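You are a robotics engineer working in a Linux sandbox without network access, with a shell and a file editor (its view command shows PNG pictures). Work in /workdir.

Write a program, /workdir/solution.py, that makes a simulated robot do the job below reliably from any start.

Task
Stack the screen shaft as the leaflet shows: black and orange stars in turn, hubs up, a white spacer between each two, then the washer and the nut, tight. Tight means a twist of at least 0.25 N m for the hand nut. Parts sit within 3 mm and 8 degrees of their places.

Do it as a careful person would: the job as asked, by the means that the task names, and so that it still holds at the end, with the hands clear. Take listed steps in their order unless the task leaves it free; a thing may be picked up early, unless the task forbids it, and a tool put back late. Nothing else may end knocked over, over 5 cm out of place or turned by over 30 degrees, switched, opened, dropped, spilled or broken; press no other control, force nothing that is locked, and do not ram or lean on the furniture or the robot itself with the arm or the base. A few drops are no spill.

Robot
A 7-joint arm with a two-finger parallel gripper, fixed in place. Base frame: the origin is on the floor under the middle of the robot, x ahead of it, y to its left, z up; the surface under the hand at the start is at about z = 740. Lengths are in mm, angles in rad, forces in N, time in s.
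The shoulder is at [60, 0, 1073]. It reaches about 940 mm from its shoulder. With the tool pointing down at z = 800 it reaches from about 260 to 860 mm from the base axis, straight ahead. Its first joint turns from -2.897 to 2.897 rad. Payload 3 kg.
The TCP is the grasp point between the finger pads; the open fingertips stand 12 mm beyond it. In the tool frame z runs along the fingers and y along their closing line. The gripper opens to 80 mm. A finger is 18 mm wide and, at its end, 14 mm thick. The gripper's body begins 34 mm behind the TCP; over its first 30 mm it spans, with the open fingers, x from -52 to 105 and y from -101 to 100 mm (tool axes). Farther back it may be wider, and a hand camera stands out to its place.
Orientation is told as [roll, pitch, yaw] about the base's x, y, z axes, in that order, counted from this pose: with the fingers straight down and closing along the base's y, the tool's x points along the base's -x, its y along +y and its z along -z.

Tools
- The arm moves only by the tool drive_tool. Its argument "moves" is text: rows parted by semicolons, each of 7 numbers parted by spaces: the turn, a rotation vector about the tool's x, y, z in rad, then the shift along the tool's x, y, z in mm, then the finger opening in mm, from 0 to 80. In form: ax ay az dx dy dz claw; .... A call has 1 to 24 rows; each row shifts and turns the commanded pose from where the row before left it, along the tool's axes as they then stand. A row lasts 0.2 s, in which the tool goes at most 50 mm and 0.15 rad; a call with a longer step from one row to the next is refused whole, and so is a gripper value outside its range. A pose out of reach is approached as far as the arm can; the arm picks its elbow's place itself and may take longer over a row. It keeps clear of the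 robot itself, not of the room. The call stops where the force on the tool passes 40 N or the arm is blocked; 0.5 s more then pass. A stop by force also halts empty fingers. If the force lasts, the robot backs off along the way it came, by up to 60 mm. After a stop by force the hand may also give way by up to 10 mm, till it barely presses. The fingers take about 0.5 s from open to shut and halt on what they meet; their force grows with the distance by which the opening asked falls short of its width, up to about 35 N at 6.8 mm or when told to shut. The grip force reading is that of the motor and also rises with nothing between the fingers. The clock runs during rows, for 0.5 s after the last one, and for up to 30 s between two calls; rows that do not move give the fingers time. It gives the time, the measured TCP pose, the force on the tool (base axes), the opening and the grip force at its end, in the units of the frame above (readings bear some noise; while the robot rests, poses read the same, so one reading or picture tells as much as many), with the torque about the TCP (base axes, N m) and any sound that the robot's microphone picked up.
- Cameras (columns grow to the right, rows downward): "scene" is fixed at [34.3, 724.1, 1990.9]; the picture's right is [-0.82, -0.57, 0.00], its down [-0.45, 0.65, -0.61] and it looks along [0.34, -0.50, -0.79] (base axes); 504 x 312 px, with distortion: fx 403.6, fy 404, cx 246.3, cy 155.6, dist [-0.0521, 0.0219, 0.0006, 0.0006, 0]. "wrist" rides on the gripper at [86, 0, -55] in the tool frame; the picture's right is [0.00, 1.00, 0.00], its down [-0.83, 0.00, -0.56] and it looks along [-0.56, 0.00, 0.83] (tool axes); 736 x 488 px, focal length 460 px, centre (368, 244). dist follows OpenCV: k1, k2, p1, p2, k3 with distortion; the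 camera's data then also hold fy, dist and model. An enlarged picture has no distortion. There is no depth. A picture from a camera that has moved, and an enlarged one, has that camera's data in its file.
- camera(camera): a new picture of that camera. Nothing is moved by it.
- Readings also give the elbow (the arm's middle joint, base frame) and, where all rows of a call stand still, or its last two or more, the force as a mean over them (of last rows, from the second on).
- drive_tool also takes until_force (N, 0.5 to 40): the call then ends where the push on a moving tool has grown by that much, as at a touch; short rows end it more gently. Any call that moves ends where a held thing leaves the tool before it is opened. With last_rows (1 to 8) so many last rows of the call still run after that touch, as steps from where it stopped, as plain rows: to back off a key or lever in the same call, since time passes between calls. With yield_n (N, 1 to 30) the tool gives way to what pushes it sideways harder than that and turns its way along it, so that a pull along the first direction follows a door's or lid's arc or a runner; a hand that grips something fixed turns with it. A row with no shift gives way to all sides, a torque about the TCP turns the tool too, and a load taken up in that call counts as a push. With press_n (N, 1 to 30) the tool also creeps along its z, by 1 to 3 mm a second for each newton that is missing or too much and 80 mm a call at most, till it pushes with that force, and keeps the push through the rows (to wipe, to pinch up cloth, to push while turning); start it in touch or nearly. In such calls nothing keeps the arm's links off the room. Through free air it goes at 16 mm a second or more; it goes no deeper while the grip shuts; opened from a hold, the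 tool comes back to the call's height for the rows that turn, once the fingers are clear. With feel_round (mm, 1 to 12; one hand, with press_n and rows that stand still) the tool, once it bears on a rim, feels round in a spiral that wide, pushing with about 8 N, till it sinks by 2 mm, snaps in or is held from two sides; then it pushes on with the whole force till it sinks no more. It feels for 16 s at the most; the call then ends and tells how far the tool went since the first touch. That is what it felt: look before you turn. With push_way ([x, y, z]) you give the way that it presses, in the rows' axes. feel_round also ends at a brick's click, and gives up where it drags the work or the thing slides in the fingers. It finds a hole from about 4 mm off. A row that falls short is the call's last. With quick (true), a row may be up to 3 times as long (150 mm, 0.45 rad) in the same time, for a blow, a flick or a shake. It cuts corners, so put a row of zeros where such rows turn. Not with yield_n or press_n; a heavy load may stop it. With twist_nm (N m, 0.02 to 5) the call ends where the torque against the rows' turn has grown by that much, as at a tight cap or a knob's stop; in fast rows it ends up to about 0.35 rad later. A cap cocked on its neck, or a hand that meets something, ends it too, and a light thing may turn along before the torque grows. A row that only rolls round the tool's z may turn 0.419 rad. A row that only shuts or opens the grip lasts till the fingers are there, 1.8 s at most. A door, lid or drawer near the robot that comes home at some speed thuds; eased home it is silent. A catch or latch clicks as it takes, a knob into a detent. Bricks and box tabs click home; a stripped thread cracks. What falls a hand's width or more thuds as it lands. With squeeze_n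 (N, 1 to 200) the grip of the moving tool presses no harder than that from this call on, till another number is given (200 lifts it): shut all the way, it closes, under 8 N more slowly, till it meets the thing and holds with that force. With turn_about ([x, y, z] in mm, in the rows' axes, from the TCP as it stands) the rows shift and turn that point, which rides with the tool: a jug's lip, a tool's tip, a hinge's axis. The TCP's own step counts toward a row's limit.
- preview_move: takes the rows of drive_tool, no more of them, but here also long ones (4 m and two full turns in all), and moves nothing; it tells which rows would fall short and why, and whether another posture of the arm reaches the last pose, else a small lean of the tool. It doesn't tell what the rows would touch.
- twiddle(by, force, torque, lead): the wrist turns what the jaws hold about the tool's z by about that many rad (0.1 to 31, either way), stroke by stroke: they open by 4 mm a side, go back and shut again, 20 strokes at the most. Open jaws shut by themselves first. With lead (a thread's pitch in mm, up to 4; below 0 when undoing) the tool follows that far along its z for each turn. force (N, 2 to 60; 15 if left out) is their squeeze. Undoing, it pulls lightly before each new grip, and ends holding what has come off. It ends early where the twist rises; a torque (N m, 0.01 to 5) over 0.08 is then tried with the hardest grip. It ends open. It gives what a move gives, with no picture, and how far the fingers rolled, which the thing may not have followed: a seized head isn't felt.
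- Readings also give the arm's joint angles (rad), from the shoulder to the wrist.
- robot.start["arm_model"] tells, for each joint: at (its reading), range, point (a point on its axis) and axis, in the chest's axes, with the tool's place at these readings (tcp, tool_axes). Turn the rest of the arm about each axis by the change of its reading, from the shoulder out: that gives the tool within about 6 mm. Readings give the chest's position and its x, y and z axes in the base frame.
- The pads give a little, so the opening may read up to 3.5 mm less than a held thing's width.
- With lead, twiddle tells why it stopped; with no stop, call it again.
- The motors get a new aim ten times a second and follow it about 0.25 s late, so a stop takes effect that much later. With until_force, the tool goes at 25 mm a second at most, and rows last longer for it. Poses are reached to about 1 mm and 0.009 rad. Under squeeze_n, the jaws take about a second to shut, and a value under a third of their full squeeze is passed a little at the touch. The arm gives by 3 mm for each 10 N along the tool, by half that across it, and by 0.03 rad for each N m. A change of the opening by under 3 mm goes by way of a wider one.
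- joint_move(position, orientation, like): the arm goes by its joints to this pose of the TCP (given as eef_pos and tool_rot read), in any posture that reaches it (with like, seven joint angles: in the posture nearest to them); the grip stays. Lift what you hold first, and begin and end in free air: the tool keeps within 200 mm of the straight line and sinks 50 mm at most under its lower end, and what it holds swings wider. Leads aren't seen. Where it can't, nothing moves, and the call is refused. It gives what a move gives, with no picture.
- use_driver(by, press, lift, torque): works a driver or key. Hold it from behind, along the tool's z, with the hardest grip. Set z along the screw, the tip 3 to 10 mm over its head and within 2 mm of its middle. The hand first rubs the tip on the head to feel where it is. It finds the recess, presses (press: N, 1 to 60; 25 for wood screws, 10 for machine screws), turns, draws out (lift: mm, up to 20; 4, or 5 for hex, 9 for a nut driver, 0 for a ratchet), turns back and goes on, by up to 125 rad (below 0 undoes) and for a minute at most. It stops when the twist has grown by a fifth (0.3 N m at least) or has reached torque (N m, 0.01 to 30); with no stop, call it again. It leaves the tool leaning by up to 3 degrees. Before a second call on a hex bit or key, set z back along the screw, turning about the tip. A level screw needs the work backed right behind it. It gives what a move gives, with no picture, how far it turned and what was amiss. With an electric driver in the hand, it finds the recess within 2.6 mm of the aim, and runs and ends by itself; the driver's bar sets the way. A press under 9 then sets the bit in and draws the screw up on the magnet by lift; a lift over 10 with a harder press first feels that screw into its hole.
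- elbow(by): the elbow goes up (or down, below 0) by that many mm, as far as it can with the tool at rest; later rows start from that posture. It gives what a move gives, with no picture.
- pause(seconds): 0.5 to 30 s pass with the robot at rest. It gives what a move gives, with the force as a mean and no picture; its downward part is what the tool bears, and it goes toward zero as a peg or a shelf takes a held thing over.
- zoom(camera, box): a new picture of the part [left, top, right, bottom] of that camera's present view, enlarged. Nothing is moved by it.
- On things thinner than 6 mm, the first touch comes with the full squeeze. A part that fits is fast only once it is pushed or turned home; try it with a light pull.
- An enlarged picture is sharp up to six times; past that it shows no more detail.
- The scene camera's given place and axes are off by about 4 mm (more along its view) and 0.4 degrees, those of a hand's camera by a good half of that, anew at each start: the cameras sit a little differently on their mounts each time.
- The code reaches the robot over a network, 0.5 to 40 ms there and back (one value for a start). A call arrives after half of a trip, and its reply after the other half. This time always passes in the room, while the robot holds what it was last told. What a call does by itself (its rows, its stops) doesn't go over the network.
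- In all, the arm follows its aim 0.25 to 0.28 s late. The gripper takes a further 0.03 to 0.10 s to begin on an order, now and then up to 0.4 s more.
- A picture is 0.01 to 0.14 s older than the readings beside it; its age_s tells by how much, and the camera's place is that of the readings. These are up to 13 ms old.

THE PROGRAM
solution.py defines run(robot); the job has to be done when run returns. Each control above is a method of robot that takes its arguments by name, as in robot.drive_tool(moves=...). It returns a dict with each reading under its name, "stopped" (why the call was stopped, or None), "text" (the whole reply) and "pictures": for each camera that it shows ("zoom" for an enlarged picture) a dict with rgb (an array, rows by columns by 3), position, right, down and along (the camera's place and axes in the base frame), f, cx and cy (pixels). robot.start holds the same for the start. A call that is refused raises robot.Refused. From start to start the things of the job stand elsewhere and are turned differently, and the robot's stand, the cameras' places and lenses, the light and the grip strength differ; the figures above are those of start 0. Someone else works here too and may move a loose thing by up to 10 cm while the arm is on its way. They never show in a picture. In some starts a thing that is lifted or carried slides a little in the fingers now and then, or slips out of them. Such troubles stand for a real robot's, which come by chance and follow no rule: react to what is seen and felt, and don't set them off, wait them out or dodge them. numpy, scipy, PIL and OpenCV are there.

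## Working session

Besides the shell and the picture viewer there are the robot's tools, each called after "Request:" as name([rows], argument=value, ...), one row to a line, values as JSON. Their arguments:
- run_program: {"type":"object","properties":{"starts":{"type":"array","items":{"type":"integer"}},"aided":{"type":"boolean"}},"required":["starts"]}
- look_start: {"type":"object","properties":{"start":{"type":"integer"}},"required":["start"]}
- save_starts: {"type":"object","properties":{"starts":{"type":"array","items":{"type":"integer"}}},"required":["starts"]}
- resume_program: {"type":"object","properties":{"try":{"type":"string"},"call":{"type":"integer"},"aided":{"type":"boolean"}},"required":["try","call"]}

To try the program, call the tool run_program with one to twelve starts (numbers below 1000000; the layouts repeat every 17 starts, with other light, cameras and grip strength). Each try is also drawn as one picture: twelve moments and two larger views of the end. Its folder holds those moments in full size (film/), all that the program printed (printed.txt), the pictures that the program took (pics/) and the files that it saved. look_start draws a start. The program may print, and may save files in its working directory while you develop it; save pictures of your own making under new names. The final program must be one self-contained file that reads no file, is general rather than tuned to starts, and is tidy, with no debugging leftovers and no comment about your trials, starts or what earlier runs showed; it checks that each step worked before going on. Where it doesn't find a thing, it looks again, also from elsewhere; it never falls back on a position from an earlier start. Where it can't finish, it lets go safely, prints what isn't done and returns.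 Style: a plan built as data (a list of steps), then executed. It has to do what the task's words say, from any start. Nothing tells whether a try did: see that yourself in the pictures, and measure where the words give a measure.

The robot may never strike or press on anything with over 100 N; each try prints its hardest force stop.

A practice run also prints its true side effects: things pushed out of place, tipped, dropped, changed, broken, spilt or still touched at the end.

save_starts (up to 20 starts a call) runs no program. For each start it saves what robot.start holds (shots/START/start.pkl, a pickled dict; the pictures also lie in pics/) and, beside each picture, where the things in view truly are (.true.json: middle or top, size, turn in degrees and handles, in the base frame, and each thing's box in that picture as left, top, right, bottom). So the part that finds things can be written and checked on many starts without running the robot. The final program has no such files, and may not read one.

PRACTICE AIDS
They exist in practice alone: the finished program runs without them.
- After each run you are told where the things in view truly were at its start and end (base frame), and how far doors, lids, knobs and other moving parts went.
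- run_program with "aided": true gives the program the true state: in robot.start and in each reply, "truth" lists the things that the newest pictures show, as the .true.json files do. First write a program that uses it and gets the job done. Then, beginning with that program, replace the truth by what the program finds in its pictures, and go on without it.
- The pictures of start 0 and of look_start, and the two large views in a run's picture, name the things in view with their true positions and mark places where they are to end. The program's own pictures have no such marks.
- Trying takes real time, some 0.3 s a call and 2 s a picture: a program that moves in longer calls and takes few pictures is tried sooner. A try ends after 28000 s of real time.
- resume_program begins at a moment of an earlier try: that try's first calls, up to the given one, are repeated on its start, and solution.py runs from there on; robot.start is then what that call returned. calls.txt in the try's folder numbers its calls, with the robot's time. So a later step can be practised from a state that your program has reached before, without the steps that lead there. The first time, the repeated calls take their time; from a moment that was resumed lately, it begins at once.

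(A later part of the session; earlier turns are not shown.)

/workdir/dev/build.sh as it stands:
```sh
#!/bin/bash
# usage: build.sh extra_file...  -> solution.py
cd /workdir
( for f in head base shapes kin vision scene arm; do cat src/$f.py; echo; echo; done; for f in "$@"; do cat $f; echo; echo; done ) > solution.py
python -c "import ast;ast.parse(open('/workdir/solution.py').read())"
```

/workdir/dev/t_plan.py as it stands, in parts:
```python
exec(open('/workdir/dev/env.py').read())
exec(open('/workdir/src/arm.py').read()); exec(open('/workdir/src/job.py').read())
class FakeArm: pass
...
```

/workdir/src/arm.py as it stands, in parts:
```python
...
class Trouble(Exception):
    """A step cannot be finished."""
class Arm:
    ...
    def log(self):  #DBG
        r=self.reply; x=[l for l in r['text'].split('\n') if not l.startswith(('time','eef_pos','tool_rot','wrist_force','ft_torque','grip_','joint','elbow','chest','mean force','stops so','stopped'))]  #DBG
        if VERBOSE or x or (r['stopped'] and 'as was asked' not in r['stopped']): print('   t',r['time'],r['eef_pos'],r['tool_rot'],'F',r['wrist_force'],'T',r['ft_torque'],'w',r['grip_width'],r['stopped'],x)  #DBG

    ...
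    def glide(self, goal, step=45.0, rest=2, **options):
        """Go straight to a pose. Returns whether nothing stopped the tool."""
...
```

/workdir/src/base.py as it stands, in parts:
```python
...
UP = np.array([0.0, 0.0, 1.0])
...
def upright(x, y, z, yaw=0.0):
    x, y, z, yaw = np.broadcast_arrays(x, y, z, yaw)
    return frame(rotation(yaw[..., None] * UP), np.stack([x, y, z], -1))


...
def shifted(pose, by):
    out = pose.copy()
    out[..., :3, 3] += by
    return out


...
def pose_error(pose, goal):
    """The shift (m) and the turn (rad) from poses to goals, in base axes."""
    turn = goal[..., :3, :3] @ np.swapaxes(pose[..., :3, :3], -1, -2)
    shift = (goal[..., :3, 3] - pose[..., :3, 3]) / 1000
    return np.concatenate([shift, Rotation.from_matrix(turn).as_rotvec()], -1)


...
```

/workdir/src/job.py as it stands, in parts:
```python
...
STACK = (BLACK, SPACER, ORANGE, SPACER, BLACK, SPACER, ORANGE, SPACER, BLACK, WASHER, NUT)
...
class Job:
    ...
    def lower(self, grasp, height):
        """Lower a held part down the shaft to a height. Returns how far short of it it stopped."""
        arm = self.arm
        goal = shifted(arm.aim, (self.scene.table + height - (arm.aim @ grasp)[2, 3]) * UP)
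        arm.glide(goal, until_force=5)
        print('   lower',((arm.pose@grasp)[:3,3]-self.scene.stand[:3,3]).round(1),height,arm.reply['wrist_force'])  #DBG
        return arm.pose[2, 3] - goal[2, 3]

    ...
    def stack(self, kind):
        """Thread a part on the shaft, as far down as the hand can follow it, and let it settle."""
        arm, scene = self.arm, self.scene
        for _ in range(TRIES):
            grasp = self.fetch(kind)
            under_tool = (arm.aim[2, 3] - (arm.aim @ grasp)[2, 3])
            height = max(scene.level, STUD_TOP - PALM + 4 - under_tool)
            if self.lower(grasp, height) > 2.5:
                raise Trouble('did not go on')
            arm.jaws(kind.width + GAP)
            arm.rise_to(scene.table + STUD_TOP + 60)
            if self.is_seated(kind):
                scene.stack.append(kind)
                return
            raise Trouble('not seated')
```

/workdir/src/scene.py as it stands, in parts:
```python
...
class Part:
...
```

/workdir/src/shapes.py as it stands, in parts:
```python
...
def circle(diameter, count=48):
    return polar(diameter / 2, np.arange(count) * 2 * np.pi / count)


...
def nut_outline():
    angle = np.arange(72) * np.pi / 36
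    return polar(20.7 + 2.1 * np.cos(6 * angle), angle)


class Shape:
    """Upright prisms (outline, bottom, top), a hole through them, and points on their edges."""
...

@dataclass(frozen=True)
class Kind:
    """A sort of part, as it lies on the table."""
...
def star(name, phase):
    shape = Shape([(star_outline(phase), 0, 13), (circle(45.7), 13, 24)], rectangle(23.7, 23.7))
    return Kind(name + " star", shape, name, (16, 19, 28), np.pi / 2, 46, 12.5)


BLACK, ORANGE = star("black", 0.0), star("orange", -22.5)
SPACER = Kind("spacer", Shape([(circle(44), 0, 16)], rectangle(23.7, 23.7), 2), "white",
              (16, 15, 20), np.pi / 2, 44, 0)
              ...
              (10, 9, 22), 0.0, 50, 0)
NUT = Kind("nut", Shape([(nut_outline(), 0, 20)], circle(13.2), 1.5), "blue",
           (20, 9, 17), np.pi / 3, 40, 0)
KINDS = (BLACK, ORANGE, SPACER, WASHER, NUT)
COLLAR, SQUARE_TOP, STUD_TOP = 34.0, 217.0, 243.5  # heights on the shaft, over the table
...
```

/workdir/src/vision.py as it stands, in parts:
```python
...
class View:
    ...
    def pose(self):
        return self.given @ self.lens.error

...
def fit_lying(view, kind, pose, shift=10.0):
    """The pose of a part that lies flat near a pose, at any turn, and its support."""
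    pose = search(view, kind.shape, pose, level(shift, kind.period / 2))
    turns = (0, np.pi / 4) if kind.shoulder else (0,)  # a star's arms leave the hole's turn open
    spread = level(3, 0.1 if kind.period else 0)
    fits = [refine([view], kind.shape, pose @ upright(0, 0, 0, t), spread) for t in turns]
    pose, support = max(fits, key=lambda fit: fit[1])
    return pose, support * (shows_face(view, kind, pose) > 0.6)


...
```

View /workdir/dev/v1.png

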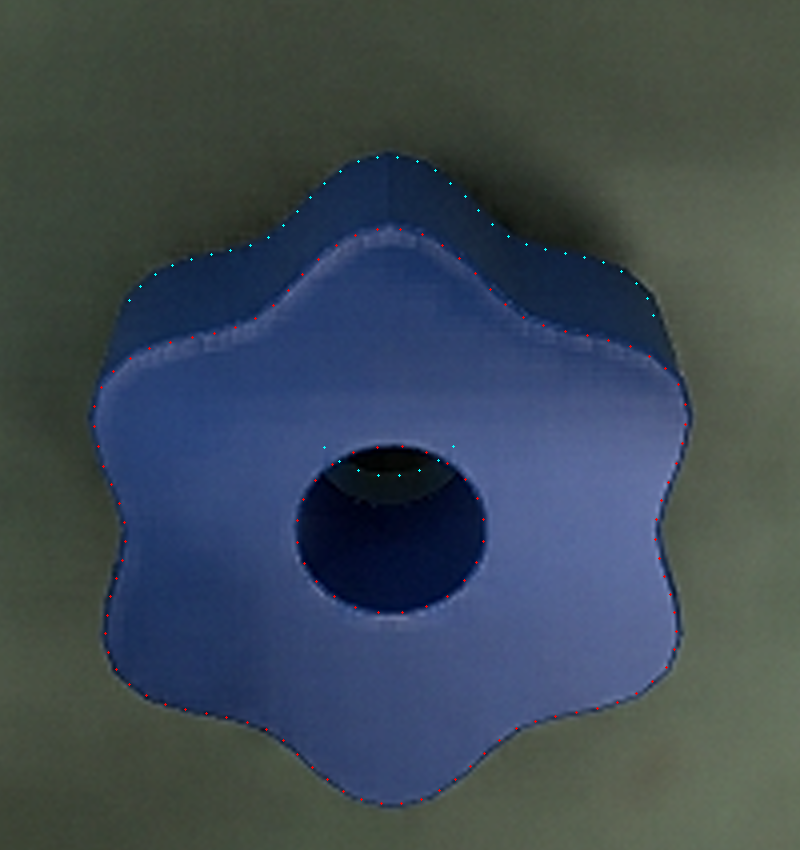

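```bash
cd /workdir; python - <<'E'
s=open('src/shapes.py').read()
s=s.replace("Shape([(nut_outline(), 0, 20)], circle(13.2), 1.5)","Shape([(nut_outline(), 4, 20)], circle(13.3), 1.5)").replace("np.pi / 3, 40, 0)","np.pi / 3, 40, 4)")
open('src/shapes.py','w').write(s)
s=open('src/vision.py').read()
s=s.replace("turns = (0, np.pi / 4) if kind.shoulder else (0,)","turns = (0, np.pi / 4) if kind in STARS else (0,)")
open('src/vision.py','w').write(s)
s=open('src/shapes.py').read()
s=s.replace('BLACK, ORANGE = star("black", 0.0), star("orange", -22.5)','STARS = BLACK, ORANGE = star("black", 0.0), star("orange", -22.5)').replace("@dataclass(frozen=True)\nclass Kind","@dataclass(frozen=True, eq=False)\nclass Kind")
open('src/shapes.py','w').write(s)
s=open('src/job.py').read()
s=s.replace("arm.glide(goal, until_force=5)\n        print('   lower'","arm.glide(goal, until_force=10)\n        print('   lower'")
s=s.replace("""            if self.lower(grasp, height) > 2.5:
                raise Trouble('did not go on')""","""            if self.lower(grasp, height) > max(2.5, SQUARE_TOP - 12 - height):
                raise Trouble('did not go on')""")
open('src/job.py','w').write(s)
E
cat > dev/x_run.py <<'E'
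VERBOSE=False
import pickle,time,os
def save(job,name):
    sc=job.scene
    pickle.dump(dict(stand=sc.stand,leaflet=sc.leaflet,loose=[(p.kind.name,p.pose,p.support) for p in sc.loose],stack=[k.name for k in sc.stack],
      mounts=job.arm.lens.mounts,mount=job.arm.lens.mount,error=job.arm.lens.error,aim=job.arm.aim,claw=job.arm.claw,time=job.arm.reply['time'],
      start={k:job.arm.robot.start[k] for k in ('arm_model','chest position','chest axes')}),open(name+'.pkl','wb'))
def run(robot):
    job=Job(robot)
    steps=[('survey',job.survey),('gather',job.gather)]+[(k.name,lambda k=k:job.stack(k)) for k in STACK[:-1]]
    for i,(n,f) in enumerate(steps):
        t=time.time(); f(); print('==',n,'t',job.arm.reply['time'],'real %.0f'%(time.time()-t)); save(job,'state%02d'%i)
E
dev/build.sh src/job.py dev/x_run.py
```

```text
(no output)
```

Request:
run_program(starts=[0,2])

```text
start 0: the program crashed; ended at 236 s after 162 calls; force stops 0; side effects: screen spacer is still touched; picture: runs/012_start0/film.png
truly, at the start (base frame, mm): screen star middle [501.0, 127.0, 752.0], turned -73.0 degrees; star spacer middle [750.0, -174.0, 748.0], turned -60.0 degrees; screen star middle [514.0, -230.0, 752.0], turned -83.0 degrees; star spacer middle [667.0, -204.0, 748.0], turned -134.0 degrees; screen star middle [494.0, -434.0, 752.0], turned -90.0 degrees; star spacer middle [658.0, -349.0, 748.0], turned -57.0 degrees; screen star middle [533.0, 317.0, 752.0], turned -76.0 degrees; star spacer middle [787.0, -429.0, 748.0], turned -121.0 degrees; screen star middle [710.0, 180.0, 752.0], turned -40.0 degrees; end washer middle [721.0, -68.0, 745.0], turned -63.0 degrees; hand nut middle [763.0, 312.0, 750.0], turned -85.0 degrees
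truly, at the end (base frame, mm): screen star middle [501.0, 127.0, 752.0], turned -73.0 degrees; screen star middle [514.0, -230.0, 752.0], turned -83.0 degrees; screen star middle [590.0, -50.0, 786.0], turned -90.0 degrees; star spacer middle [591.0, -51.0, 961.0], turned 0.0 degrees; screen star middle [590.0, -50.0, 826.0], turned -90.0 degrees; screen star middle [590.0, -50.0, 866.0], turned -90.0 degrees; hand nut middle [763.0, 312.0, 750.0], turned -85.0 degrees; leaflet middle [912.0, -12.0, 873.0], turned -90.0 degrees

   look spacer [0.5 0.3] 0.99
   look spacer [ 0.4 -0.3] 0.99
   gripped, joints off [ 0.01  0.   -0.01 -0.01  0.    0.   -0.  ]
   held spacer [-0.6  0.2 -0.1] [-0.  -0.4  0.8] 0.96 42.6
   over, joints off [ 0.02 -0.01 -0.02  0.01  0.   -0.   -0.01]
   lower [ 1.000e-01 -1.000e-01  1.972e+02] 196.79154418118287 [1.7, 3.6, 1.3]
   seat spacer [0.4 0.9 0.1] 0.69 0.61
== spacer t 185.8 real 36
  fetch black star [711. 181.] room 1.73 slack 0.97 swing 0 cost 0.00 yaw 1.05 lean 0.00 q [ 0.29  0.82 -0.02  1.66  0.03  0.66 -0.8 ] 
      carry room 1.00 slack 0.86 cost 1.50 [[711.0, 181.0, 816.0], [711.0, 181.0, 816.0], [736.0, 96.0, 816.0], [736.0, 96.0, 1035.0], [590.0, -50.0, 1035.0]]
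   look black star [-0.2  0.3] 0.94
   look black star [0.  0.4] 0.91
   gripped, joints off [-0.03 -0.    0.03  0.   -0.03 -0.    0.03]
   held black star [ 0.9  0.3 -1.1] [-0.1  0.  -0.3] 0.93 44.8
   over, joints off [-0.06 -0.    0.06  0.01  0.   -0.01 -0.  ]
   lower [  0.    0.4 185.3] 187.90604573746964 [-0.3, 0.3, -0.5]
   seat black star [-0.2  0.1 -0.1] 0.85 0.69
== black star t 212.2 real 36
  fetch spacer [ 658. -349.] room 4.15 slack 0.90 swing 0 cost 0.00 yaw 0.24 lean 0.00 q [-0.51  0.9  -0.02  1.56  0.03  0.68 -0.78] 
      carry room 1.04 slack 0.85 cost 1.56 [[658.0, -349.0, 804.0], [658.0, -349.0, 804.0], [590.0, -256.0, 804.0], [590.0, -256.0, 1022.0], [590.0, -50.0, 1022.0]]
   look spacer [1.  0.4] 0.99
   look spacer [0.6 0. ] 0.98
   gripped, joints off [ 0.01  0.   -0.01 -0.    0.   -0.    0.01]
   held spacer [-0.3  0.4 -0.4] [ 0.3 -1.  -0.3] 0.89 42.8
   over, joints off [ 0.04  0.01 -0.04 -0.01 -0.    0.    0.01]
   lower [  1.2   0.7 213.2] 199.96545909672614 [-3.7, 2.0, 1.1]
Traceback (most recent call last):
  File "solution.py", line 1273, in run
    t=time.time(); f(); print('==',n,'t',job.arm.reply['time'],'real %.0f'%(time.time()-t)); save(job,'state%02d'%i)
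                   ~^^
  File "solution.py", line 1271, in <lambda>
    steps=[('survey',job.survey),('gather',job.gather)]+[(k.name,lambda k=k:job.stack(k)) for k in STACK[:-1]]
                                                                            ~~~~~~~~~^^^
  File "solution.py", line 1253, in stack
    raise Trouble('did not go on')
<run_path>.Trouble: did not go on

start 2: the program crashed; ended at 395 s after 266 calls; force stops 0; side effects: screen washer is still touched; picture: runs/012_start2/film.png
truly, at the start (base frame, mm): screen star middle [458.0, 81.0, 752.0], turned -44.0 degrees; star spacer middle [593.0, -225.0, 748.0], turned -66.0 degrees; screen star middle [417.0, -258.0, 752.0], turned -132.0 degrees; star spacer middle [739.0, -230.0, 748.0], turned -144.0 degrees; screen star middle [466.0, -493.0, 752.0], turned 101.0 degrees; star spacer middle [580.0, -315.0, 748.0], turned -62.0 degrees; screen star middle [433.0, 281.0, 752.0], turned -52.0 degrees; star spacer middle [653.0, -529.0, 748.0], turned -112.0 degrees; screen star middle [693.0, 104.0, 752.0], turned -58.0 degrees; end washer middle [712.0, -56.0, 745.0], turned -101.0 degrees; hand nut middle [768.0, 266.0, 750.0], turned -117.0 degrees
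truly, at the end (base frame, mm): screen star middle [590.0, -100.0, 946.0], turned -91.0 degrees; screen star middle [589.0, -100.0, 906.0], turned -91.0 degrees; screen star middle [590.0, -100.0, 866.0], turned 179.0 degrees; screen star middle [590.0, -100.0, 826.0], turned -91.0 degrees; screen star middle [590.0, -100.0, 786.0], turned -90.0 degrees; end washer middle [590.0, -101.0, 965.0], turned -95.0 degrees; leaflet middle [919.0, -54.0, 873.0], turned -89.0 degrees
[590.0, -101.0, 1024.0]]
   look spacer [0.5 0.1] 0.98
   look spacer [ 1.3 -0.1] 0.81
   gripped, joints off [-0.    0.    0.01 -0.   -0.01  0.    0.  ]
   held spacer [-0.  -0.6 -0.9] [-0.1 -0.7  0. ] 0.93 42.9
   over, joints off [ 0.03  0.   -0.03 -0.   -0.   -0.    0.  ]
   lower [  1.    1.2 197.9] 198.98457110576783 [-0.4, -2.5, -1.0]
   seat spacer [-0.4  0.2  1. ] 0.78 0.76
== spacer t 345.0 real 50
  fetch black star [457.  81.] room 3.52 slack 0.32 swing 0 cost 0.10 yaw 0.96 lean 0.00 q [ 0.21  0.34 -0.01  2.66  0.01  0.14 -0.77] 
      carry room 1.00 slack 0.34 cost 1.64 [[457.0, 81.0, 817.0], [457.0, 81.0, 817.0], [590.0, 106.0, 817.0], [590.0, 106.0, 1035.0], [590.0, -101.0, 1035.0]]
   look black star [ 0.7 -0. ] 0.89
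   look black star [0.4 0.7] 0.86
   gripped, joints off [-0.01  0.    0.   -0.    0.   -0.   -0.01]
   held black star [ 1.  -0.6  5. ] [-0.1  0.4  0.9] 0.87 44.2
   over, joints off [-0.06  0.    0.05 -0.    0.   -0.   -0.  ]
   lower [ 5.000e-01 -1.000e-01  1.956e+02] 194.0 [-2.7, 0.9, 2.0]
   seat black star [ 0.4 -0.4  0.8] 0.95 1.0
== black star t 371.4 real 36
  fetch washer [587. 223.] room 5.17 slack 0.90 swing 0 cost 0.00 yaw 1.18 lean 0.00 q [ 0.41  0.63 -0.01  2.09  0.01  0.42 -0.79] 
      carry room 1.02 slack 0.78 cost 1.50 [[587.0, 223.0, 804.0], [587.0, 223.0, 804.0], [590.0, 106.0, 804.0], [590.0, 106.0, 1023.0], [590.0, -101.0, 1023.0]]
   look washer [ 1.6 -0.1] 0.99
   look washer [0.4 1. ] 0.92
   gripped, joints off [-0.02  0.    0.02 -0.01 -0.03  0.01  0.02]
   held washer [ 1.1 -0.7 -1.6] [-0.1  0.3  0.9] 0.79 48.5
   over, joints off [-0.05  0.    0.05 -0.    0.   -0.   -0.01]
   lower [  0.5  -0.6 221.7] 218.0 [-0.2, 0.8, 0.1]
Traceback (most recent call last):
  File "solution.py", line 1273, in run
    t=time.time(); f(); print('==',n,'t',job.arm.reply['time'],'real %.0f'%(time.time()-t)); save(job,'state%02d'%i)
                   ~^^
  File "solution.py", line 1271, in <lambda>
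    steps=[('survey',job.survey),('gather',job.gather)]+[(k.name,lambda k=k:job.stack(k)) for k in STACK[:-1]]
                                                                            ~~~~~~~~~^^^
  File "solution.py", line 1253, in stack
    raise Trouble('did not go on')
<run_path>.Trouble: did not go on
```

```bash
cd /workdir; tail -7 runs/012_start0/calls.txt | cut -c1-330; tail -6 runs/012_start2/calls.txt | cut -c1-330; grep -h "^stand\|lower\|held\|slipped" runs/012_start[02]/printed.txt | cut -c1-150; ls runs/012_start0 runs/012_start2
```

```text
156 226.4 s drive_tool
157 228.5 s drive_tool
158 230.1 s drive_tool
159 232.0 s drive_tool
160 232.0 s camera
161 233.5 s drive_tool
162 236.1 s drive_tool
261 387.9 s drive_tool
262 389.4 s drive_tool
263 391.4 s drive_tool
264 391.4 s camera
265 392.8 s drive_tool
266 395.1 s drive_tool
stand [590.39 -49.62 739.57] 0.57 lens [-0.   0.9 -2.9] bl 0.84 bl 0.90 bl 0.90 or 0.93 or 0.95 sp 0.99 sp 0.99 sp 0.99 sp 0.99 nu 0.96 wa 0.84
   held washer [ 0.7  0.3 -0.4] [-0.  -0.3  0.1] 0.96 47.9
   held spacer [-0.7  0.2  0.1] [ 0.6 -1.  -0.3] 0.86 42.6
   held black star [ 0.9  0.3 -0.9] [ 0.1  0.1 -0.3] 0.94 45.3
   lower [  0.   -0.2 187.5] 187.53242298107443 [4.5, 0.6, -1.4]
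   held spacer [-0.1  0.7 -0.9] [-0.9 -1.  -1.7] 0.93 42.7
   lower [  0.7  -0.6 201.6] 200.2595783535187 [2.1, 0.9, 1.1]
   held orange star [ 0.5  0.4 -0.9] [-0.  -0.1 -0.8] 0.94 44.5
   lower [  0.3   0.  188.3] 188.10832922006682 [-2.9, 2.3, 0.0]
   held spacer [-0.6  0.2 -0.1] [-0.  -0.4  0.8] 0.96 42.6
   lower [ 1.000e-01 -1.000e-01  1.972e+02] 196.79154418118287 [1.7, 3.6, 1.3]
   held black star [ 0.9  0.3 -1.1] [-0.1  0.  -0.3] 0.93 44.8
   lower [  0.    0.4 185.3] 187.90604573746964 [-0.3, 0.3, -0.5]
   held spacer [-0.3  0.4 -0.4] [ 0.3 -1.  -0.3] 0.89 42.8
   lower [  1.2   0.7 213.2] 199.96545909672614 [-3.7, 2.0, 1.1]
stand [ 589.99 -100.79  740.16] -0.66 lens [0.4 2.  1.5] bl 0.76 bl 0.84 or 0.93 or 0.93 sp 0.99 sp 0.99 sp 0.98 wa 0.78 nu 0.93 bl 0.84 sp 0.98
   held spacer [-1.  -0.6 -0.7] [-0.5 -1.3 -0.1] 0.9 42.8
   held washer [ 1.3 -0.6 -1.7] [-0.   0.3  0.8] 0.87 48.5
   held spacer [-0.3 -0.7 -0.6] [-0.1 -1.3  1.6] 0.83 42.6
   held black star [ 0.5 -0.7 -1.6] [ 0.   0.  -0.5] 0.94 45.1
   lower [  0.7   0.4 187.6] 188.43935376905472 [0.1, 0.8, -2.1]
   held spacer [-0.1 -0.6 -1.2] [ 0.1 -0.8 -0.2] 0.91 42.5
   lower [  0.4  -0.4 201.1] 199.84321565672087 [1.7, 2.3, 0.3]
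   held orange star [ 0.3 -0.7 -1.4] [ 0.  -0.1 -0.6] 0.92 45.2
   lower [ 4.000e-01 -1.000e-01  1.898e+02] 189.4192536554924 [0.5, 0.1, -1.1]
   held spacer [ 0.7 -0.9  2.7] [ 0.7 -0.6 -1.4] 0.79 42.4
   lower [  0.7   0.9 196.9] 196.02118123694447 [-0.4, 0.0, -0.6]
   held black star [ 1.5 -0.7 -1. ] [ 0.1 -0.   3.3] 0.93 44.6
   lower [2.000e-01 1.000e-01 1.906e+02] 188.0068918374226 [0.4, 0.6, -1.1]
   held spacer [ 0.  -0.9  3.1] [ 0.9 -0.5 -1.2] 0.77 42.2
   lower [  0.7   0.8 197. ] 195.78532088680902 [0.5, -0.2, -0.6]
   held orange star [ 1.2 -0.6 -1.4] [ 0.  -0.1 -0.4] 0.91 45.2
   lower [1.0e-01 6.0e-01 1.9e+02] 188.8857709238829 [-0.1, -0.6, -1.0]
   held spacer [-0.  -0.6 -0.9] [-0.1 -0.7  0. ] 0.93 42.9
   lower [  1.    1.2 197.9] 198.98457110576783 [-0.4, -2.5, -1.0]
   held black star [ 1.  -0.6  5. ] [-0.1  0.4  0.9] 0.87 44.2
   lower [ 5.000e-01 -1.000e-01  1.956e+02] 194.0 [-2.7, 0.9, 2.0]
   held washer [ 1.1 -0.7 -1.6] [-0.1  0.3  0.9] 0.79 48.5
   lower [  0.5  -0.6 221.7] 218.0 [-0.2, 0.8, 0.1]
runs/012_start0:
calls.txt
film
film.png
pics
printed.txt
solution.py
state00.pkl
state01.pkl
state02.pkl
state03.pkl
state04.pkl
state05.pkl
state06.pkl

runs/012_start2:
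calls.txt
film
film.png
pics
printed.txt
solution.py
state00.pkl
state01.pkl
state02.pkl
state03.pkl
state04.pkl
state05.pkl
state06.pkl
state07.pkl
state08.pkl
state09.pkl
state10.pkl
```

```bash
cd /workdir; cat > dev/x_res.py <<'E'
import pickle,base64,time
def restore(robot):
    s=pickle.loads(base64.b64decode(STATE))
    robot.start.update(s['start'])
    job=Job(robot); sc=job.scene; KN={k.name:k for k in KINDS}
    sc.stand,sc.leaflet=s['stand'],s['leaflet']
    sc.loose=[Part(KN[n],p,u) for n,p,u in s['loose']]; sc.stack=[KN[n] for n in s['stack']]
    l=job.arm.lens; l.mounts,l.mount,l.error=s['mounts'],s['mount'],s['error']
    job.arm.claw=0 if robot.start['grip_force']>20 else s['claw']
    return job
def save(job,name):
    sc=job.scene
    pickle.dump(dict(stand=sc.stand,leaflet=sc.leaflet,loose=[(p.kind.name,p.pose,p.support) for p in sc.loose],stack=[k.name for k in sc.stack],
      mounts=job.arm.lens.mounts,mount=job.arm.lens.mount,error=job.arm.lens.error,aim=job.arm.aim,claw=job.arm.claw,time=job.arm.reply['time'],
      start={k:job.arm.robot.start[k] for k in ('arm_model','chest position','chest axes')}),open(name+'.pkl','wb'))
E
cat > dev/res.sh <<'E'
#!/bin/bash
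# usage: res.sh state.pkl script.py
cd /workdir; echo "STATE='$(base64 -w0 $1)'" > /tmp/state.py; dev/build.sh src/job.py /tmp/state.py dev/x_res.py $2
E
chmod +x dev/res.sh
cat > /tmp/e.py <<'E'
VERBOSE=True
def run(robot):
    job=restore(robot); arm=job.arm; print(robot.start['text'])
    home=arm.pose.copy()
    for name,off,yaw,opts in (('yield1',(1.0,0.5),0,dict(yield_n=1)),('yield2 yaw',(0,0),0.06,dict(yield_n=2)),('yield off',(2.5,0),0.0,dict(yield_n=2,until_force=15))):
        print(name)
        top=shifted(home,np.r_[off,0])@upright(0,0,0,yaw)
        arm.aim=arm.pose; arm.glide(top)
        arm.glide(shifted(top,-30*UP),rest=0)
        arm.glide(shifted(top,-51*UP),step=3,**opts)
        print(arm.reply['text'])
        arm.aim=arm.pose; arm.glide(shifted(arm.pose,(home[2,3]-arm.pose[2,3])*UP))
E
dev/res.sh runs/012_start0/state06.pkl /tmp/e.py
```

```text
(no output)
```

Request:
resume_program(try="012_start0", call=161)

```text
start 0: the program ran to its end; ended at 253 s after 12 calls; force stops 0; side effects: screen spacer is still touched; picture: runs/013_start0/film.png
truly, at the start (base frame, mm): screen star middle [501.0, 127.0, 752.0], turned -73.0 degrees; star spacer middle [750.0, -174.0, 748.0], turned -60.0 degrees; screen star middle [514.0, -230.0, 752.0], turned -83.0 degrees; star spacer middle [667.0, -204.0, 748.0], turned -134.0 degrees; screen star middle [494.0, -434.0, 752.0], turned -90.0 degrees; star spacer middle [658.0, -349.0, 748.0], turned -57.0 degrees; screen star middle [533.0, 317.0, 752.0], turned -76.0 degrees; star spacer middle [787.0, -429.0, 748.0], turned -121.0 degrees; screen star middle [710.0, 180.0, 752.0], turned -40.0 degrees; end washer middle [721.0, -68.0, 745.0], turned -63.0 degrees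; hand nut middle [763.0, 312.0, 750.0], turned -85.0 degrees
truly, at the end (base frame, mm): screen star middle [501.0, 127.0, 752.0], turned -73.0 degrees; screen star middle [514.0, -230.0, 752.0], turned -83.0 degrees; screen star middle [590.0, -50.0, 786.0], turned -90.0 degrees; star spacer middle [596.0, -52.0, 1000.0], turned -1.0 degrees; screen star middle [590.0, -50.0, 826.0], turned -90.0 degrees; screen star middle [589.0, -50.0, 866.0], turned -89.0 degrees; hand nut middle [763.0, 312.0, 750.0], turned -85.0 degrees; leaflet middle [912.0, -12.0, 873.0], turned -90.0 degrees
idth: 43.0
grip_force: 35.2
joint angles: [-0.445, 0.103, 0.351, 2.234, -0.066, 0.831, -1.279]
elbow: [168.0, -19.6, 1380.2]
joints allow a turn about the tool's z of: [3.316, -2.269]
chest position: [-0.0, -0.1, 1073.0]
chest axes: [[1.0, 0.0, 0.0], [0.0, 1.0, 0.0], [0.0, 0.0, 1.0]]
   t 242.4 [588.2, -53.0, 1004.1] [0.019, 0.019, 1.23] F [0.4, -0.6, 0.5] T [-0.01, 0.0, -0.02] w 43.0 None []
yield2 yaw
   t 243.6 [591.8, -51.6, 1004.2] [0.005, 0.012, 1.173] F [-1.1, 0.1, -0.4] T [0.01, -0.03, -0.03] w 43.0 None []
   t 244.3 [591.4, -52.1, 974.8] [0.005, 0.012, 1.173] F [-0.1, 0.0, 1.2] T [0.01, 0.02, 0.0] w 43.0 None []
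   t 246.8 [590.3, -49.5, 957.8] [0.002, 0.014, 1.178] F [3.9, -1.0, 1.1] T [-0.06, -0.03, 0.23] w 43.0 None []
time: 246.8
eef_pos: [590.3, -49.5, 957.8]
tool_rot: [0.002, 0.014, 1.178]
wrist_force: [3.9, -1.0, 1.1]
mean force: [2.88, 0.07, 2.87]
ft_torque: [-0.06, -0.03, 0.23]
grip_width: 43.0
grip_force: 34.0
joint angles: [-0.431, 0.113, 0.342, 2.248, -0.072, 0.792, -1.218]
elbow: [174.9, -19.6, 1377.8]
joints allow a turn about the tool's z of: [3.316, -2.443]
chest position: [0.1, -0.1, 1073.0]
chest axes: [[1.0, 0.0, -0.0001], [0.0, 1.0, 0.0], [0.0001, 0.0, 1.0]]
   t 248.1 [588.6, -50.5, 1003.6] [0.005, 0.012, 1.173] F [0.2, -0.5, -0.8] T [-0.01, 0.04, 0.01] w 43.0 None []
yield off
   t 249.3 [594.8, -51.8, 1004.8] [0.0, 0.023, 1.227] F [-0.3, 0.0, 0.0] T [0.0, 0.0, 0.02] w 43.0 None []
   t 250.0 [594.4, -51.3, 974.9] [-0.002, 0.023, 1.227] F [-0.5, -0.2, 0.5] T [-0.04, -0.01, 0.03] w 43.0 None []
   t 251.9 [595.2, -51.2, 967.1] [-0.002, 0.025, 1.227] F [-0.5, -0.3, -0.1] T [0.0, -0.02, -0.01] w 42.9 stopped in row 7: the force on the tool changed by as much as was asked; the commanded pose now lies on the row's line, as far along as the tool got []
time: 251.9
eef_pos: [595.2, -51.2, 967.1]
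tool_rot: [-0.002, 0.025, 1.227]
wrist_force: [-0.5, -0.3, -0.1]
ft_torque: [0.0, -0.02, -0.01]
grip_width: 42.9
grip_force: 34.8
joint angles: [-0.421, 0.11, 0.333, 2.225, -0.082, 0.817, -1.26]
elbow: [173.1, -19.2, 1378.9]
joints allow a turn about the tool's z of: [3.316, -2.443]
chest position: [-0.0, -0.1, 1073.0]
chest axes: [[1.0, 0.0, 0.0], [0.0, 1.0, 0.0], [0.0, 0.0, 1.0]]
stopped in row 7: the force on the tool changed by as much as was asked; the commanded pose now lies on the row's line, as far along as the tool got
   t 253.0 [597.0, -51.0, 1003.3] [-0.003, 0.025, 1.227] F [-0.5, -0.3, 0.2] T [0.01, 0.01, -0.01] w 42.9 None []
```

```bash
cd /workdir; grep "^   t\|^yield\|^eef\|^tool_rot\|mean" runs/013_start0/printed.txt | cut -c1-200 | head -14
```

```text
   t 236.9 [592.2, -51.6, 1004.5] [0.002, 0.019, 1.229] F [0.2, 0.5, -1.1] T [0.01, -0.03, 0.04] w 42.8 None []
eef_pos: [592.2, -51.6, 1004.5]
tool_rot: [0.002, 0.019, 1.229]
mean force: [-0.31, -0.31, -0.23]
yield1
   t 238.1 [592.9, -51.1, 1004.6] [0.002, 0.019, 1.229] F [-0.5, 0.5, 0.2] T [0.0, -0.01, 0.02] w 42.8 None []
   t 238.8 [591.9, -52.1, 972.7] [0.002, 0.019, 1.229] F [0.6, 0.1, -0.2] T [-0.01, 0.02, 0.0] w 42.8 None []
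   t 241.3 [589.2, -53.0, 965.9] [0.016, 0.018, 1.23] F [2.2, -0.1, 3.0] T [0.02, -0.06, 0.02] w 43.0 None []
eef_pos: [589.2, -53.0, 965.9]
tool_rot: [0.016, 0.018, 1.23]
mean force: [2.55, 0.22, 7.58]
   t 242.4 [588.2, -53.0, 1004.1] [0.019, 0.019, 1.23] F [0.4, -0.6, 0.5] T [-0.01, 0.0, -0.02] w 43.0 None []
yield2 yaw
   t 243.6 [591.8, -51.6, 1004.2] [0.005, 0.012, 1.173] F [-1.1, 0.1, -0.4] T [0.01, -0.03, -0.03] w 43.0 None []
```

```bash
cd /workdir; grep -n " 185.8 \| 212.2 " runs/012_start0/calls.txt; python - <<'E'
s=open('src/arm.py').read()
s=s.replace("""print('   t',r['time'],r['eef_pos'],r['tool_rot'],""","""print('   t',r['time'],r['eef_pos'],'err',(pose_error(self.aim,self.pose)*1000).round(1).tolist(),""")
open('src/arm.py','w').write(s)
E
cat > /tmp/e.py <<'E'
VERBOSE=True
def run(robot):
    job=restore(robot); arm=job.arm
    try:
        job.stack(BLACK); job.stack(SPACER)
    except Trouble as t: print(t)
E
dev/res.sh runs/012_start0/state05.pkl /tmp/e.py
```

```text
124:124 185.8 s drive_tool
125:125 185.8 s camera
144:144 212.2 s drive_tool
145:145 212.2 s camera
```

Request:
resume_program(try="012_start0", call=124)

```text
start 0: the program ran to its end; ended at 241 s after 37 calls; force stops 0; side effects: screen spacer is still touched; picture: runs/014_start0/film.png
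truly, at the start (base frame, mm): screen star middle [501.0, 127.0, 752.0], turned -73.0 degrees; star spacer middle [750.0, -174.0, 748.0], turned -60.0 degrees; screen star middle [514.0, -230.0, 752.0], turned -83.0 degrees; star spacer middle [667.0, -204.0, 748.0], turned -134.0 degrees; screen star middle [494.0, -434.0, 752.0], turned -90.0 degrees; star spacer middle [658.0, -349.0, 748.0], turned -57.0 degrees; screen star middle [533.0, 317.0, 752.0], turned -76.0 degrees; star spacer middle [787.0, -429.0, 748.0], turned -121.0 degrees; screen star middle [710.0, 180.0, 752.0], turned -40.0 degrees; end washer middle [721.0, -68.0, 745.0], turned -63.0 degrees; hand nut middle [763.0, 312.0, 750.0], turned -85.0 degrees
truly, at the end (base frame, mm): screen star middle [501.0, 127.0, 752.0], turned -73.0 degrees; screen star middle [514.0, -230.0, 752.0], turned -83.0 degrees; screen star middle [590.0, -50.0, 786.0], turned -90.0 degrees; star spacer middle [591.0, -51.0, 961.0], turned 0.0 degrees; screen star middle [590.0, -50.0, 826.0], turned -90.0 degrees; screen star middle [590.0, -50.0, 866.0], turned -90.0 degrees; hand nut middle [763.0, 312.0, 750.0], turned -85.0 degrees; leaflet middle [912.0, -12.0, 873.0], turned -90.0 degrees
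.90 swing 0 cost 0.00 yaw 0.24 lean 0.00 q [-0.51  0.9  -0.02  1.56  0.03  0.68 -0.78] 
      carry room 1.04 slack 0.85 cost 1.56 [[658.0, -349.0, 804.0], [658.0, -349.0, 804.0], [590.0, -256.0, 804.0], [590.0, -256.0, 1022.0], [590.0, -50.0, 1022.0]]
   t 220.0 [590.7, -49.7, 1090.6] err [0.0, 0.1, 1.0, -1.8, -0.3, 1.5] F [-0.4, 0.6, 0.0] T [-0.02, 0.0, 0.0] w 63.5 None []
   t 222.1 [658.5, -349.3, 1089.7] err [0.1, -0.1, 0.1, -2.4, 1.5, -1.0] F [-0.6, -0.2, 0.5] T [0.02, 0.01, 0.03] w 63.5 None []
   t 224.0 [657.6, -349.6, 882.3] err [-0.8, -0.4, -1.3, 0.0, 0.0, -0.0] F [0.1, 0.3, 1.3] T [0.0, -0.02, 0.01] w 61.7 None []
   look spacer [1.  0.6] 0.99
   t 225.6 [660.2, -348.2, 793.4] err [0.8, 0.4, -0.2, 1.3, 3.4, -1.3] F [0.0, -0.2, 0.3] T [0.0, 0.01, -0.02] w 61.7 None []
   look spacer [0.2 0. ] 0.99
   t 226.4 [659.7, -348.9, 772.3] err [0.1, -0.3, 0.7, -0.5, 1.9, -0.7] F [-0.2, -0.2, 0.0] T [-0.03, -0.01, 0.02] w 61.7 None []
   t 228.0 [659.0, -348.8, 753.8] err [-0.6, -0.2, 0.2, 1.3, 3.4, -0.7] F [-0.5, 0.2, -0.5] T [0.02, 0.04, 0.01] w 61.7 None []
   t 229.4 [659.0, -348.8, 753.8] err [-0.6, -0.2, 0.2, 1.3, 3.4, -0.7] F [0.4, 0.2, 0.6] T [-0.03, 0.03, 0.0] w 42.8 None []
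   gripped, joints off [ 0.01  0.   -0.01 -0.    0.01  0.    0.01]
   t 230.4 [657.8, -349.2, 802.7] err [-0.6, 0.0, -0.9, 0.0, 0.0, 1.0] F [0.5, -0.2, -0.9] T [0.01, 0.01, 0.01] w 42.8 None []
   t 231.1 [658.2, -348.9, 802.9] err [-0.2, 0.3, -0.7, -1.9, -0.5, 1.0] F [-0.2, 0.1, -0.1] T [-0.01, 0.02, 0.05] w 42.8 None []
   t 233.2 [591.2, -255.3, 804.6] err [0.8, 0.7, 1.0, 0.7, 1.9, -2.7] F [0.4, 0.8, 0.0] T [0.01, -0.01, 0.0] w 42.8 None []
   t 234.8 [591.1, -256.3, 1021.8] err [0.7, -0.3, -0.3, 1.6, 1.5, -4.7] F [-0.2, 0.2, 0.0] T [0.03, 0.0, -0.02] w 42.8 None []
   t 236.7 [593.4, -50.6, 1021.5] err [3.0, -1.0, -0.6, 2.5, 1.2, 2.3] F [0.4, 0.0, -0.2] T [0.02, 0.04, 0.0] w 42.8 None []
   held spacer [-0.9  0.3 -0.3] [ 0.3 -1.  -0.3] 0.9 42.8
   over, joints off [ 0.04  0.01 -0.04 -0.01  0.    0.   -0.  ]
   t 238.2 [591.5, -52.1, 1004.9] err [1.2, -1.2, -0.1, 2.4, -3.1, -1.4] F [-0.2, 0.3, -0.1] T [0.0, -0.03, 0.01] w 42.8 None []
   t 240.8 [591.6, -50.2, 966.5] err [0.0, 0.0, 0.0, 0.0, 0.0, 0.0] F [-3.5, 2.4, 2.9] T [0.0, 0.1, 0.01] w 42.8 stopped in row 2: the force on the tool changed by as much as was asked; the commanded pose now lies on the row's line, as far along as the tool got []
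   lower [  1.4   0.8 213. ] 199.56506975072114 [-3.5, 2.4, 2.9]
did not go on
```

```bash
cd /workdir; grep -v "^  fetch\|carry" runs/014_start0/printed.txt | cut -c1-170
```

```text
   t 189.2 [590.0, -51.3, 1042.7] err [0.0, 0.0, 0.0, 0.0, 0.0, 0.0] F [0.2, 0.5, -0.9] T [0.01, -0.03, 0.04] w 61.4 None []
   t 191.8 [590.8, -50.6, 1090.2] err [0.8, 0.7, 0.6, 1.0, -1.7, -0.0] F [0.1, -0.5, 0.0] T [0.01, 0.0, -0.01] w 61.4 None []
   t 194.0 [710.8, 179.5, 1089.5] err [-0.2, -1.4, -0.1, 0.3, -3.6, -1.4] F [-0.1, -0.5, 0.3] T [0.01, 0.02, 0.0] w 61.4 None []
   t 196.7 [710.8, 181.0, 895.1] err [-0.2, 0.1, -1.0, -2.6, 1.5, -1.4] F [0.3, -0.4, 0.1] T [0.03, 0.02, 0.02] w 64.4 None []
   look black star [-0.3  0.2] 0.94
   t 198.3 [709.7, 181.3, 804.2] err [-1.0, 0.2, -1.9, 0.7, -2.7, -3.3] F [-0.9, 0.3, 0.0] T [-0.02, -0.04, 0.0] w 64.4 None []
   look black star [0.2 0.1] 0.92
   t 199.2 [710.5, 180.9, 778.7] err [-0.4, -0.3, -0.9, 0.7, -2.7, -0.6] F [-0.4, -0.1, -0.2] T [0.04, 0.0, 0.02] w 64.4 None []
   t 200.7 [710.8, 180.9, 766.1] err [-0.1, -0.3, 0.0, 0.7, -2.7, -0.6] F [0.0, 0.1, 0.2] T [-0.02, -0.01, 0.02] w 64.4 None []
   t 202.1 [710.8, 180.9, 766.1] err [-0.1, -0.3, 0.0, 0.7, -2.7, -0.6] F [-1.5, 0.3, 0.8] T [0.01, -0.03, 0.02] w 44.4 None []
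   gripped, joints off [-0.01 -0.    0.01  0.   -0.01 -0.01  0.02]
   t 203.1 [710.3, 180.9, 815.2] err [-0.7, 0.0, -0.9, -0.9, 0.5, -2.4] F [0.8, 0.2, -1.6] T [0.0, -0.01, 0.04] w 44.4 None []
   t 203.8 [710.8, 181.2, 816.5] err [-0.2, 0.3, 0.4, -0.1, -2.2, -2.4] F [0.0, 0.2, -1.7] T [0.0, 0.02, -0.01] w 44.4 None []
   t 205.7 [736.4, 96.8, 815.4] err [0.1, 0.5, -0.7, 2.6, 2.5, 2.5] F [0.3, 0.9, -0.9] T [-0.02, 0.01, 0.0] w 44.4 None []
   t 207.2 [737.5, 97.1, 1033.3] err [1.2, 0.8, -1.3, 1.6, 2.3, 3.5] F [-0.2, -0.3, -0.7] T [0.0, 0.05, 0.01] w 44.4 None []
   t 209.2 [588.8, -49.6, 1033.1] err [-1.6, 0.0, -1.5, 2.0, 0.4, 3.5] F [0.6, -0.1, -0.8] T [0.01, -0.05, 0.0] w 44.4 None []
   held black star [ 0.6  0.3 -1. ] [-0.1  0.1 -0.3] 0.94 44.4
   over, joints off [-0.07 -0.    0.07  0.01  0.   -0.   -0.01]
   t 210.8 [590.6, -49.7, 1015.5] err [-0.1, 0.1, -1.1, -1.8, -0.3, 1.5] F [-0.5, -1.1, -0.9] T [0.04, 0.01, -0.01] w 44.4 None []
   t 214.2 [591.0, -49.2, 950.6] err [0.3, 0.6, -2.5, -1.8, -0.3, 1.5] F [-0.3, 0.7, -1.2] T [-0.03, -0.02, -0.03] w 44.4 None []
   lower [  0.3   0.6 185.5] 188.01390313478805 [-0.3, 0.7, -1.2]
   t 215.2 [591.0, -49.2, 950.6] err [0.3, 0.6, -2.5, -1.8, -0.3, 1.5] F [-0.6, 0.1, -0.6] T [0.04, -0.01, 0.03] w 63.5 None []
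   t 216.7 [589.9, -49.9, 1044.0] err [-0.8, -0.1, 0.9, -1.8, -0.3, 1.5] F [0.8, -0.7, 0.2] T [0.03, 0.03, 0.0] w 63.5 None []
   seat black star [0.1 0.2 0.1] 0.84 0.69
   t 220.0 [590.7, -49.7, 1090.6] err [0.0, 0.1, 1.0, -1.8, -0.3, 1.5] F [-0.4, 0.6, 0.0] T [-0.02, 0.0, 0.0] w 63.5 None []
   t 222.1 [658.5, -349.3, 1089.7] err [0.1, -0.1, 0.1, -2.4, 1.5, -1.0] F [-0.6, -0.2, 0.5] T [0.02, 0.01, 0.03] w 63.5 None []
   t 224.0 [657.6, -349.6, 882.3] err [-0.8, -0.4, -1.3, 0.0, 0.0, -0.0] F [0.1, 0.3, 1.3] T [0.0, -0.02, 0.01] w 61.7 None []
   look spacer [1.  0.6] 0.99
   t 225.6 [660.2, -348.2, 793.4] err [0.8, 0.4, -0.2, 1.3, 3.4, -1.3] F [0.0, -0.2, 0.3] T [0.0, 0.01, -0.02] w 61.7 None []
   look spacer [0.2 0. ] 0.99
   t 226.4 [659.7, -348.9, 772.3] err [0.1, -0.3, 0.7, -0.5, 1.9, -0.7] F [-0.2, -0.2, 0.0] T [-0.03, -0.01, 0.02] w 61.7 None []
   t 228.0 [659.0, -348.8, 753.8] err [-0.6, -0.2, 0.2, 1.3, 3.4, -0.7] F [-0.5, 0.2, -0.5] T [0.02, 0.04, 0.01] w 61.7 None []
   t 229.4 [659.0, -348.8, 753.8] err [-0.6, -0.2, 0.2, 1.3, 3.4, -0.7] F [0.4, 0.2, 0.6] T [-0.03, 0.03, 0.0] w 42.8 None []
   gripped, joints off [ 0.01  0.   -0.01 -0.    0.01  0.    0.01]
   t 230.4 [657.8, -349.2, 802.7] err [-0.6, 0.0, -0.9, 0.0, 0.0, 1.0] F [0.5, -0.2, -0.9] T [0.01, 0.01, 0.01] w 42.8 None []
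   t 231.1 [658.2, -348.9, 802.9] err [-0.2, 0.3, -0.7, -1.9, -0.5, 1.0] F [-0.2, 0.1, -0.1] T [-0.01, 0.02, 0.05] w 42.8 None []
   t 233.2 [591.2, -255.3, 804.6] err [0.8, 0.7, 1.0, 0.7, 1.9, -2.7] F [0.4, 0.8, 0.0] T [0.01, -0.01, 0.0] w 42.8 None []
   t 234.8 [591.1, -256.3, 1021.8] err [0.7, -0.3, -0.3, 1.6, 1.5, -4.7] F [-0.2, 0.2, 0.0] T [0.03, 0.0, -0.02] w 42.8 None []
   t 236.7 [593.4, -50.6, 1021.5] err [3.0, -1.0, -0.6, 2.5, 1.2, 2.3] F [0.4, 0.0, -0.2] T [0.02, 0.04, 0.0] w 42.8 None []
   held spacer [-0.9  0.3 -0.3] [ 0.3 -1.  -0.3] 0.9 42.8
   over, joints off [ 0.04  0.01 -0.04 -0.01  0.    0.   -0.  ]
   t 238.2 [591.5, -52.1, 1004.9] err [1.2, -1.2, -0.1, 2.4, -3.1, -1.4] F [-0.2, 0.3, -0.1] T [0.0, -0.03, 0.01] w 42.8 None []
   t 240.8 [591.6, -50.2, 966.5] err [0.0, 0.0, 0.0, 0.0, 0.0, 0.0] F [-3.5, 2.4, 2.9] T [0.0, 0.1, 0.01] w 42.8 stopped in row 2: the force on the tool changed by as muc
   lower [  1.4   0.8 213. ] 199.56506975072114 [-3.5, 2.4, 2.9]
did not go on
```

```bash
cd /workdir; cat > /tmp/e.py <<'E'
VERBOSE=False
def run(robot):
    job=restore(robot); arm=job.arm
    goal=arm.pose.copy(); goal[:2,3]=(590.3,-50.9); goal[2,3]=1005
    rng=np.random.default_rng(0)
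    e=lambda g:(1000*pose_error(g,arm.pose))[:3].round(1).tolist()
    for k in range(7):
        arm.glide(shifted(goal,np.r_[rng.uniform(-60,60,2),30]))
        arm.glide(shifted(goal,20*UP)); out=[e(shifted(goal,20*UP))]
        arm.glide(goal,step=45 if k%2 else 5); out.append(e(goal))
        for _ in range(4):
            arm.glide(shifted(arm.aim,(goal[:3,3]-arm.pose[:3,3])*(1,1,0))); out.append(e(goal))
        arm.glide(shifted(arm.aim,-8*UP),until_force=20); out.append('down'); out.append(e(shifted(goal,-8*UP)))
        arm.glide(shifted(arm.aim,-12*UP),until_force=20); out.append(e(shifted(goal,-20*UP)))
        print(*out,'aim',(arm.aim[:2,3]-goal[:2,3]).round(1))
        arm.glide(shifted(arm.aim,40*UP))
E
dev/res.sh runs/012_start0/state06.pkl /tmp/e.py
```

```text
(no output)
```

Request:
resume_program(try="012_start0", call=161)

```text
start 0: the program ran to its end; ended at 324 s after 70 calls; force stops 0; side effects: screen spacer is still touched; picture: runs/015_start0/film.png
truly, at the start (base frame, mm): screen star middle [501.0, 127.0, 752.0], turned -73.0 degrees; star spacer middle [750.0, -174.0, 748.0], turned -60.0 degrees; screen star middle [514.0, -230.0, 752.0], turned -83.0 degrees; star spacer middle [667.0, -204.0, 748.0], turned -134.0 degrees; screen star middle [494.0, -434.0, 752.0], turned -90.0 degrees; star spacer middle [658.0, -349.0, 748.0], turned -57.0 degrees; screen star middle [533.0, 317.0, 752.0], turned -76.0 degrees; star spacer middle [787.0, -429.0, 748.0], turned -121.0 degrees; screen star middle [710.0, 180.0, 752.0], turned -40.0 degrees; end washer middle [721.0, -68.0, 745.0], turned -63.0 degrees; hand nut middle [763.0, 312.0, 750.0], turned -85.0 degrees
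truly, at the end (base frame, mm): screen star middle [501.0, 127.0, 752.0], turned -73.0 degrees; screen star middle [514.0, -230.0, 752.0], turned -83.0 degrees; screen star middle [590.0, -50.0, 786.0], turned -90.0 degrees; star spacer middle [589.0, -52.0, 1021.0], turned 1.0 degrees; screen star middle [590.0, -50.0, 826.0], turned -90.0 degrees; screen star middle [589.0, -50.0, 866.0], turned -89.0 degrees; hand nut middle [763.0, 312.0, 750.0], turned -85.0 degrees; leaflet middle [912.0, -12.0, 873.0], turned -90.0 degrees
[-1.9, -1.7, -2.0] [-1.4, 0.6, 0.0] [0.1, 0.3, 0.0] [0.1, 0.3, -0.1] [-1.0, -0.4, 0.0] [0.6, -0.6, 0.1] down [0.4, -0.5, 0.6] [1.2, 0.3, -0.3] aim [ 2.2 -0.8]
[-0.3, 0.8, -0.6] [-0.9, 1.8, -0.3] [0.3, 0.2, -0.4] [-0.5, -0.6, 0.6] [-0.5, -0.6, 0.6] [-0.2, 0.8, 0.5] down [-0.3, 1.1, 0.8] [-0.2, 0.8, 0.5] aim [ 1.6 -0.8]
[-0.5, 1.6, -0.4] [-1.9, 1.7, 0.5] [0.0, -0.7, 0.5] [0.5, 0.5, -0.5] [0.5, 0.5, -0.5] [-0.5, -0.4, -0.3] down [-0.1, -1.3, 0.1] [-1.6, -1.1, -0.3] aim [ 0.9 -2. ]
[0.3, 0.7, 1.1] [0.6, 0.7, 1.0] [-0.5, -0.2, 0.7] [-0.5, -0.2, 0.7] [-0.5, -0.2, 0.7] [0.2, 0.8, 0.5] down [-0.3, 1.6, 0.8] [-0.3, 1.5, 0.8] aim [ 0.9 -0.1]
[-1.7, 2.1, -2.9] [-2.1, 1.6, -1.0] [0.7, -0.4, 0.1] [-0.1, 0.4, -0.4] [-0.1, 0.4, -0.5] [-0.4, -0.9, -0.3] down [-0.8, 0.0, -0.1] [-0.2, -0.8, 0.7] aim [ 1.6 -2. ]
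[-2.4, 0.6, 0.2] [-3.0, 2.4, 0.2] [0.7, -0.5, 0.3] [0.6, -0.6, 0.2] [0.1, 0.4, 0.6] [-0.5, -0.3, 0.4] down [-0.8, -0.4, 0.5] [-0.9, 0.9, 1.4] aim [ 1.6 -1.7]
[-1.0, 2.1, 1.7] [-1.1, 2.2, 0.8] [-0.2, -0.3, 0.0] [-0.2, -0.2, 0.0] [0.5, 0.5, 0.0] [-0.2, -0.3, 0.1] down [-0.2, -0.2, 1.3] [-1.4, -1.1, 1.1] aim [ 1.  -2.2]
```

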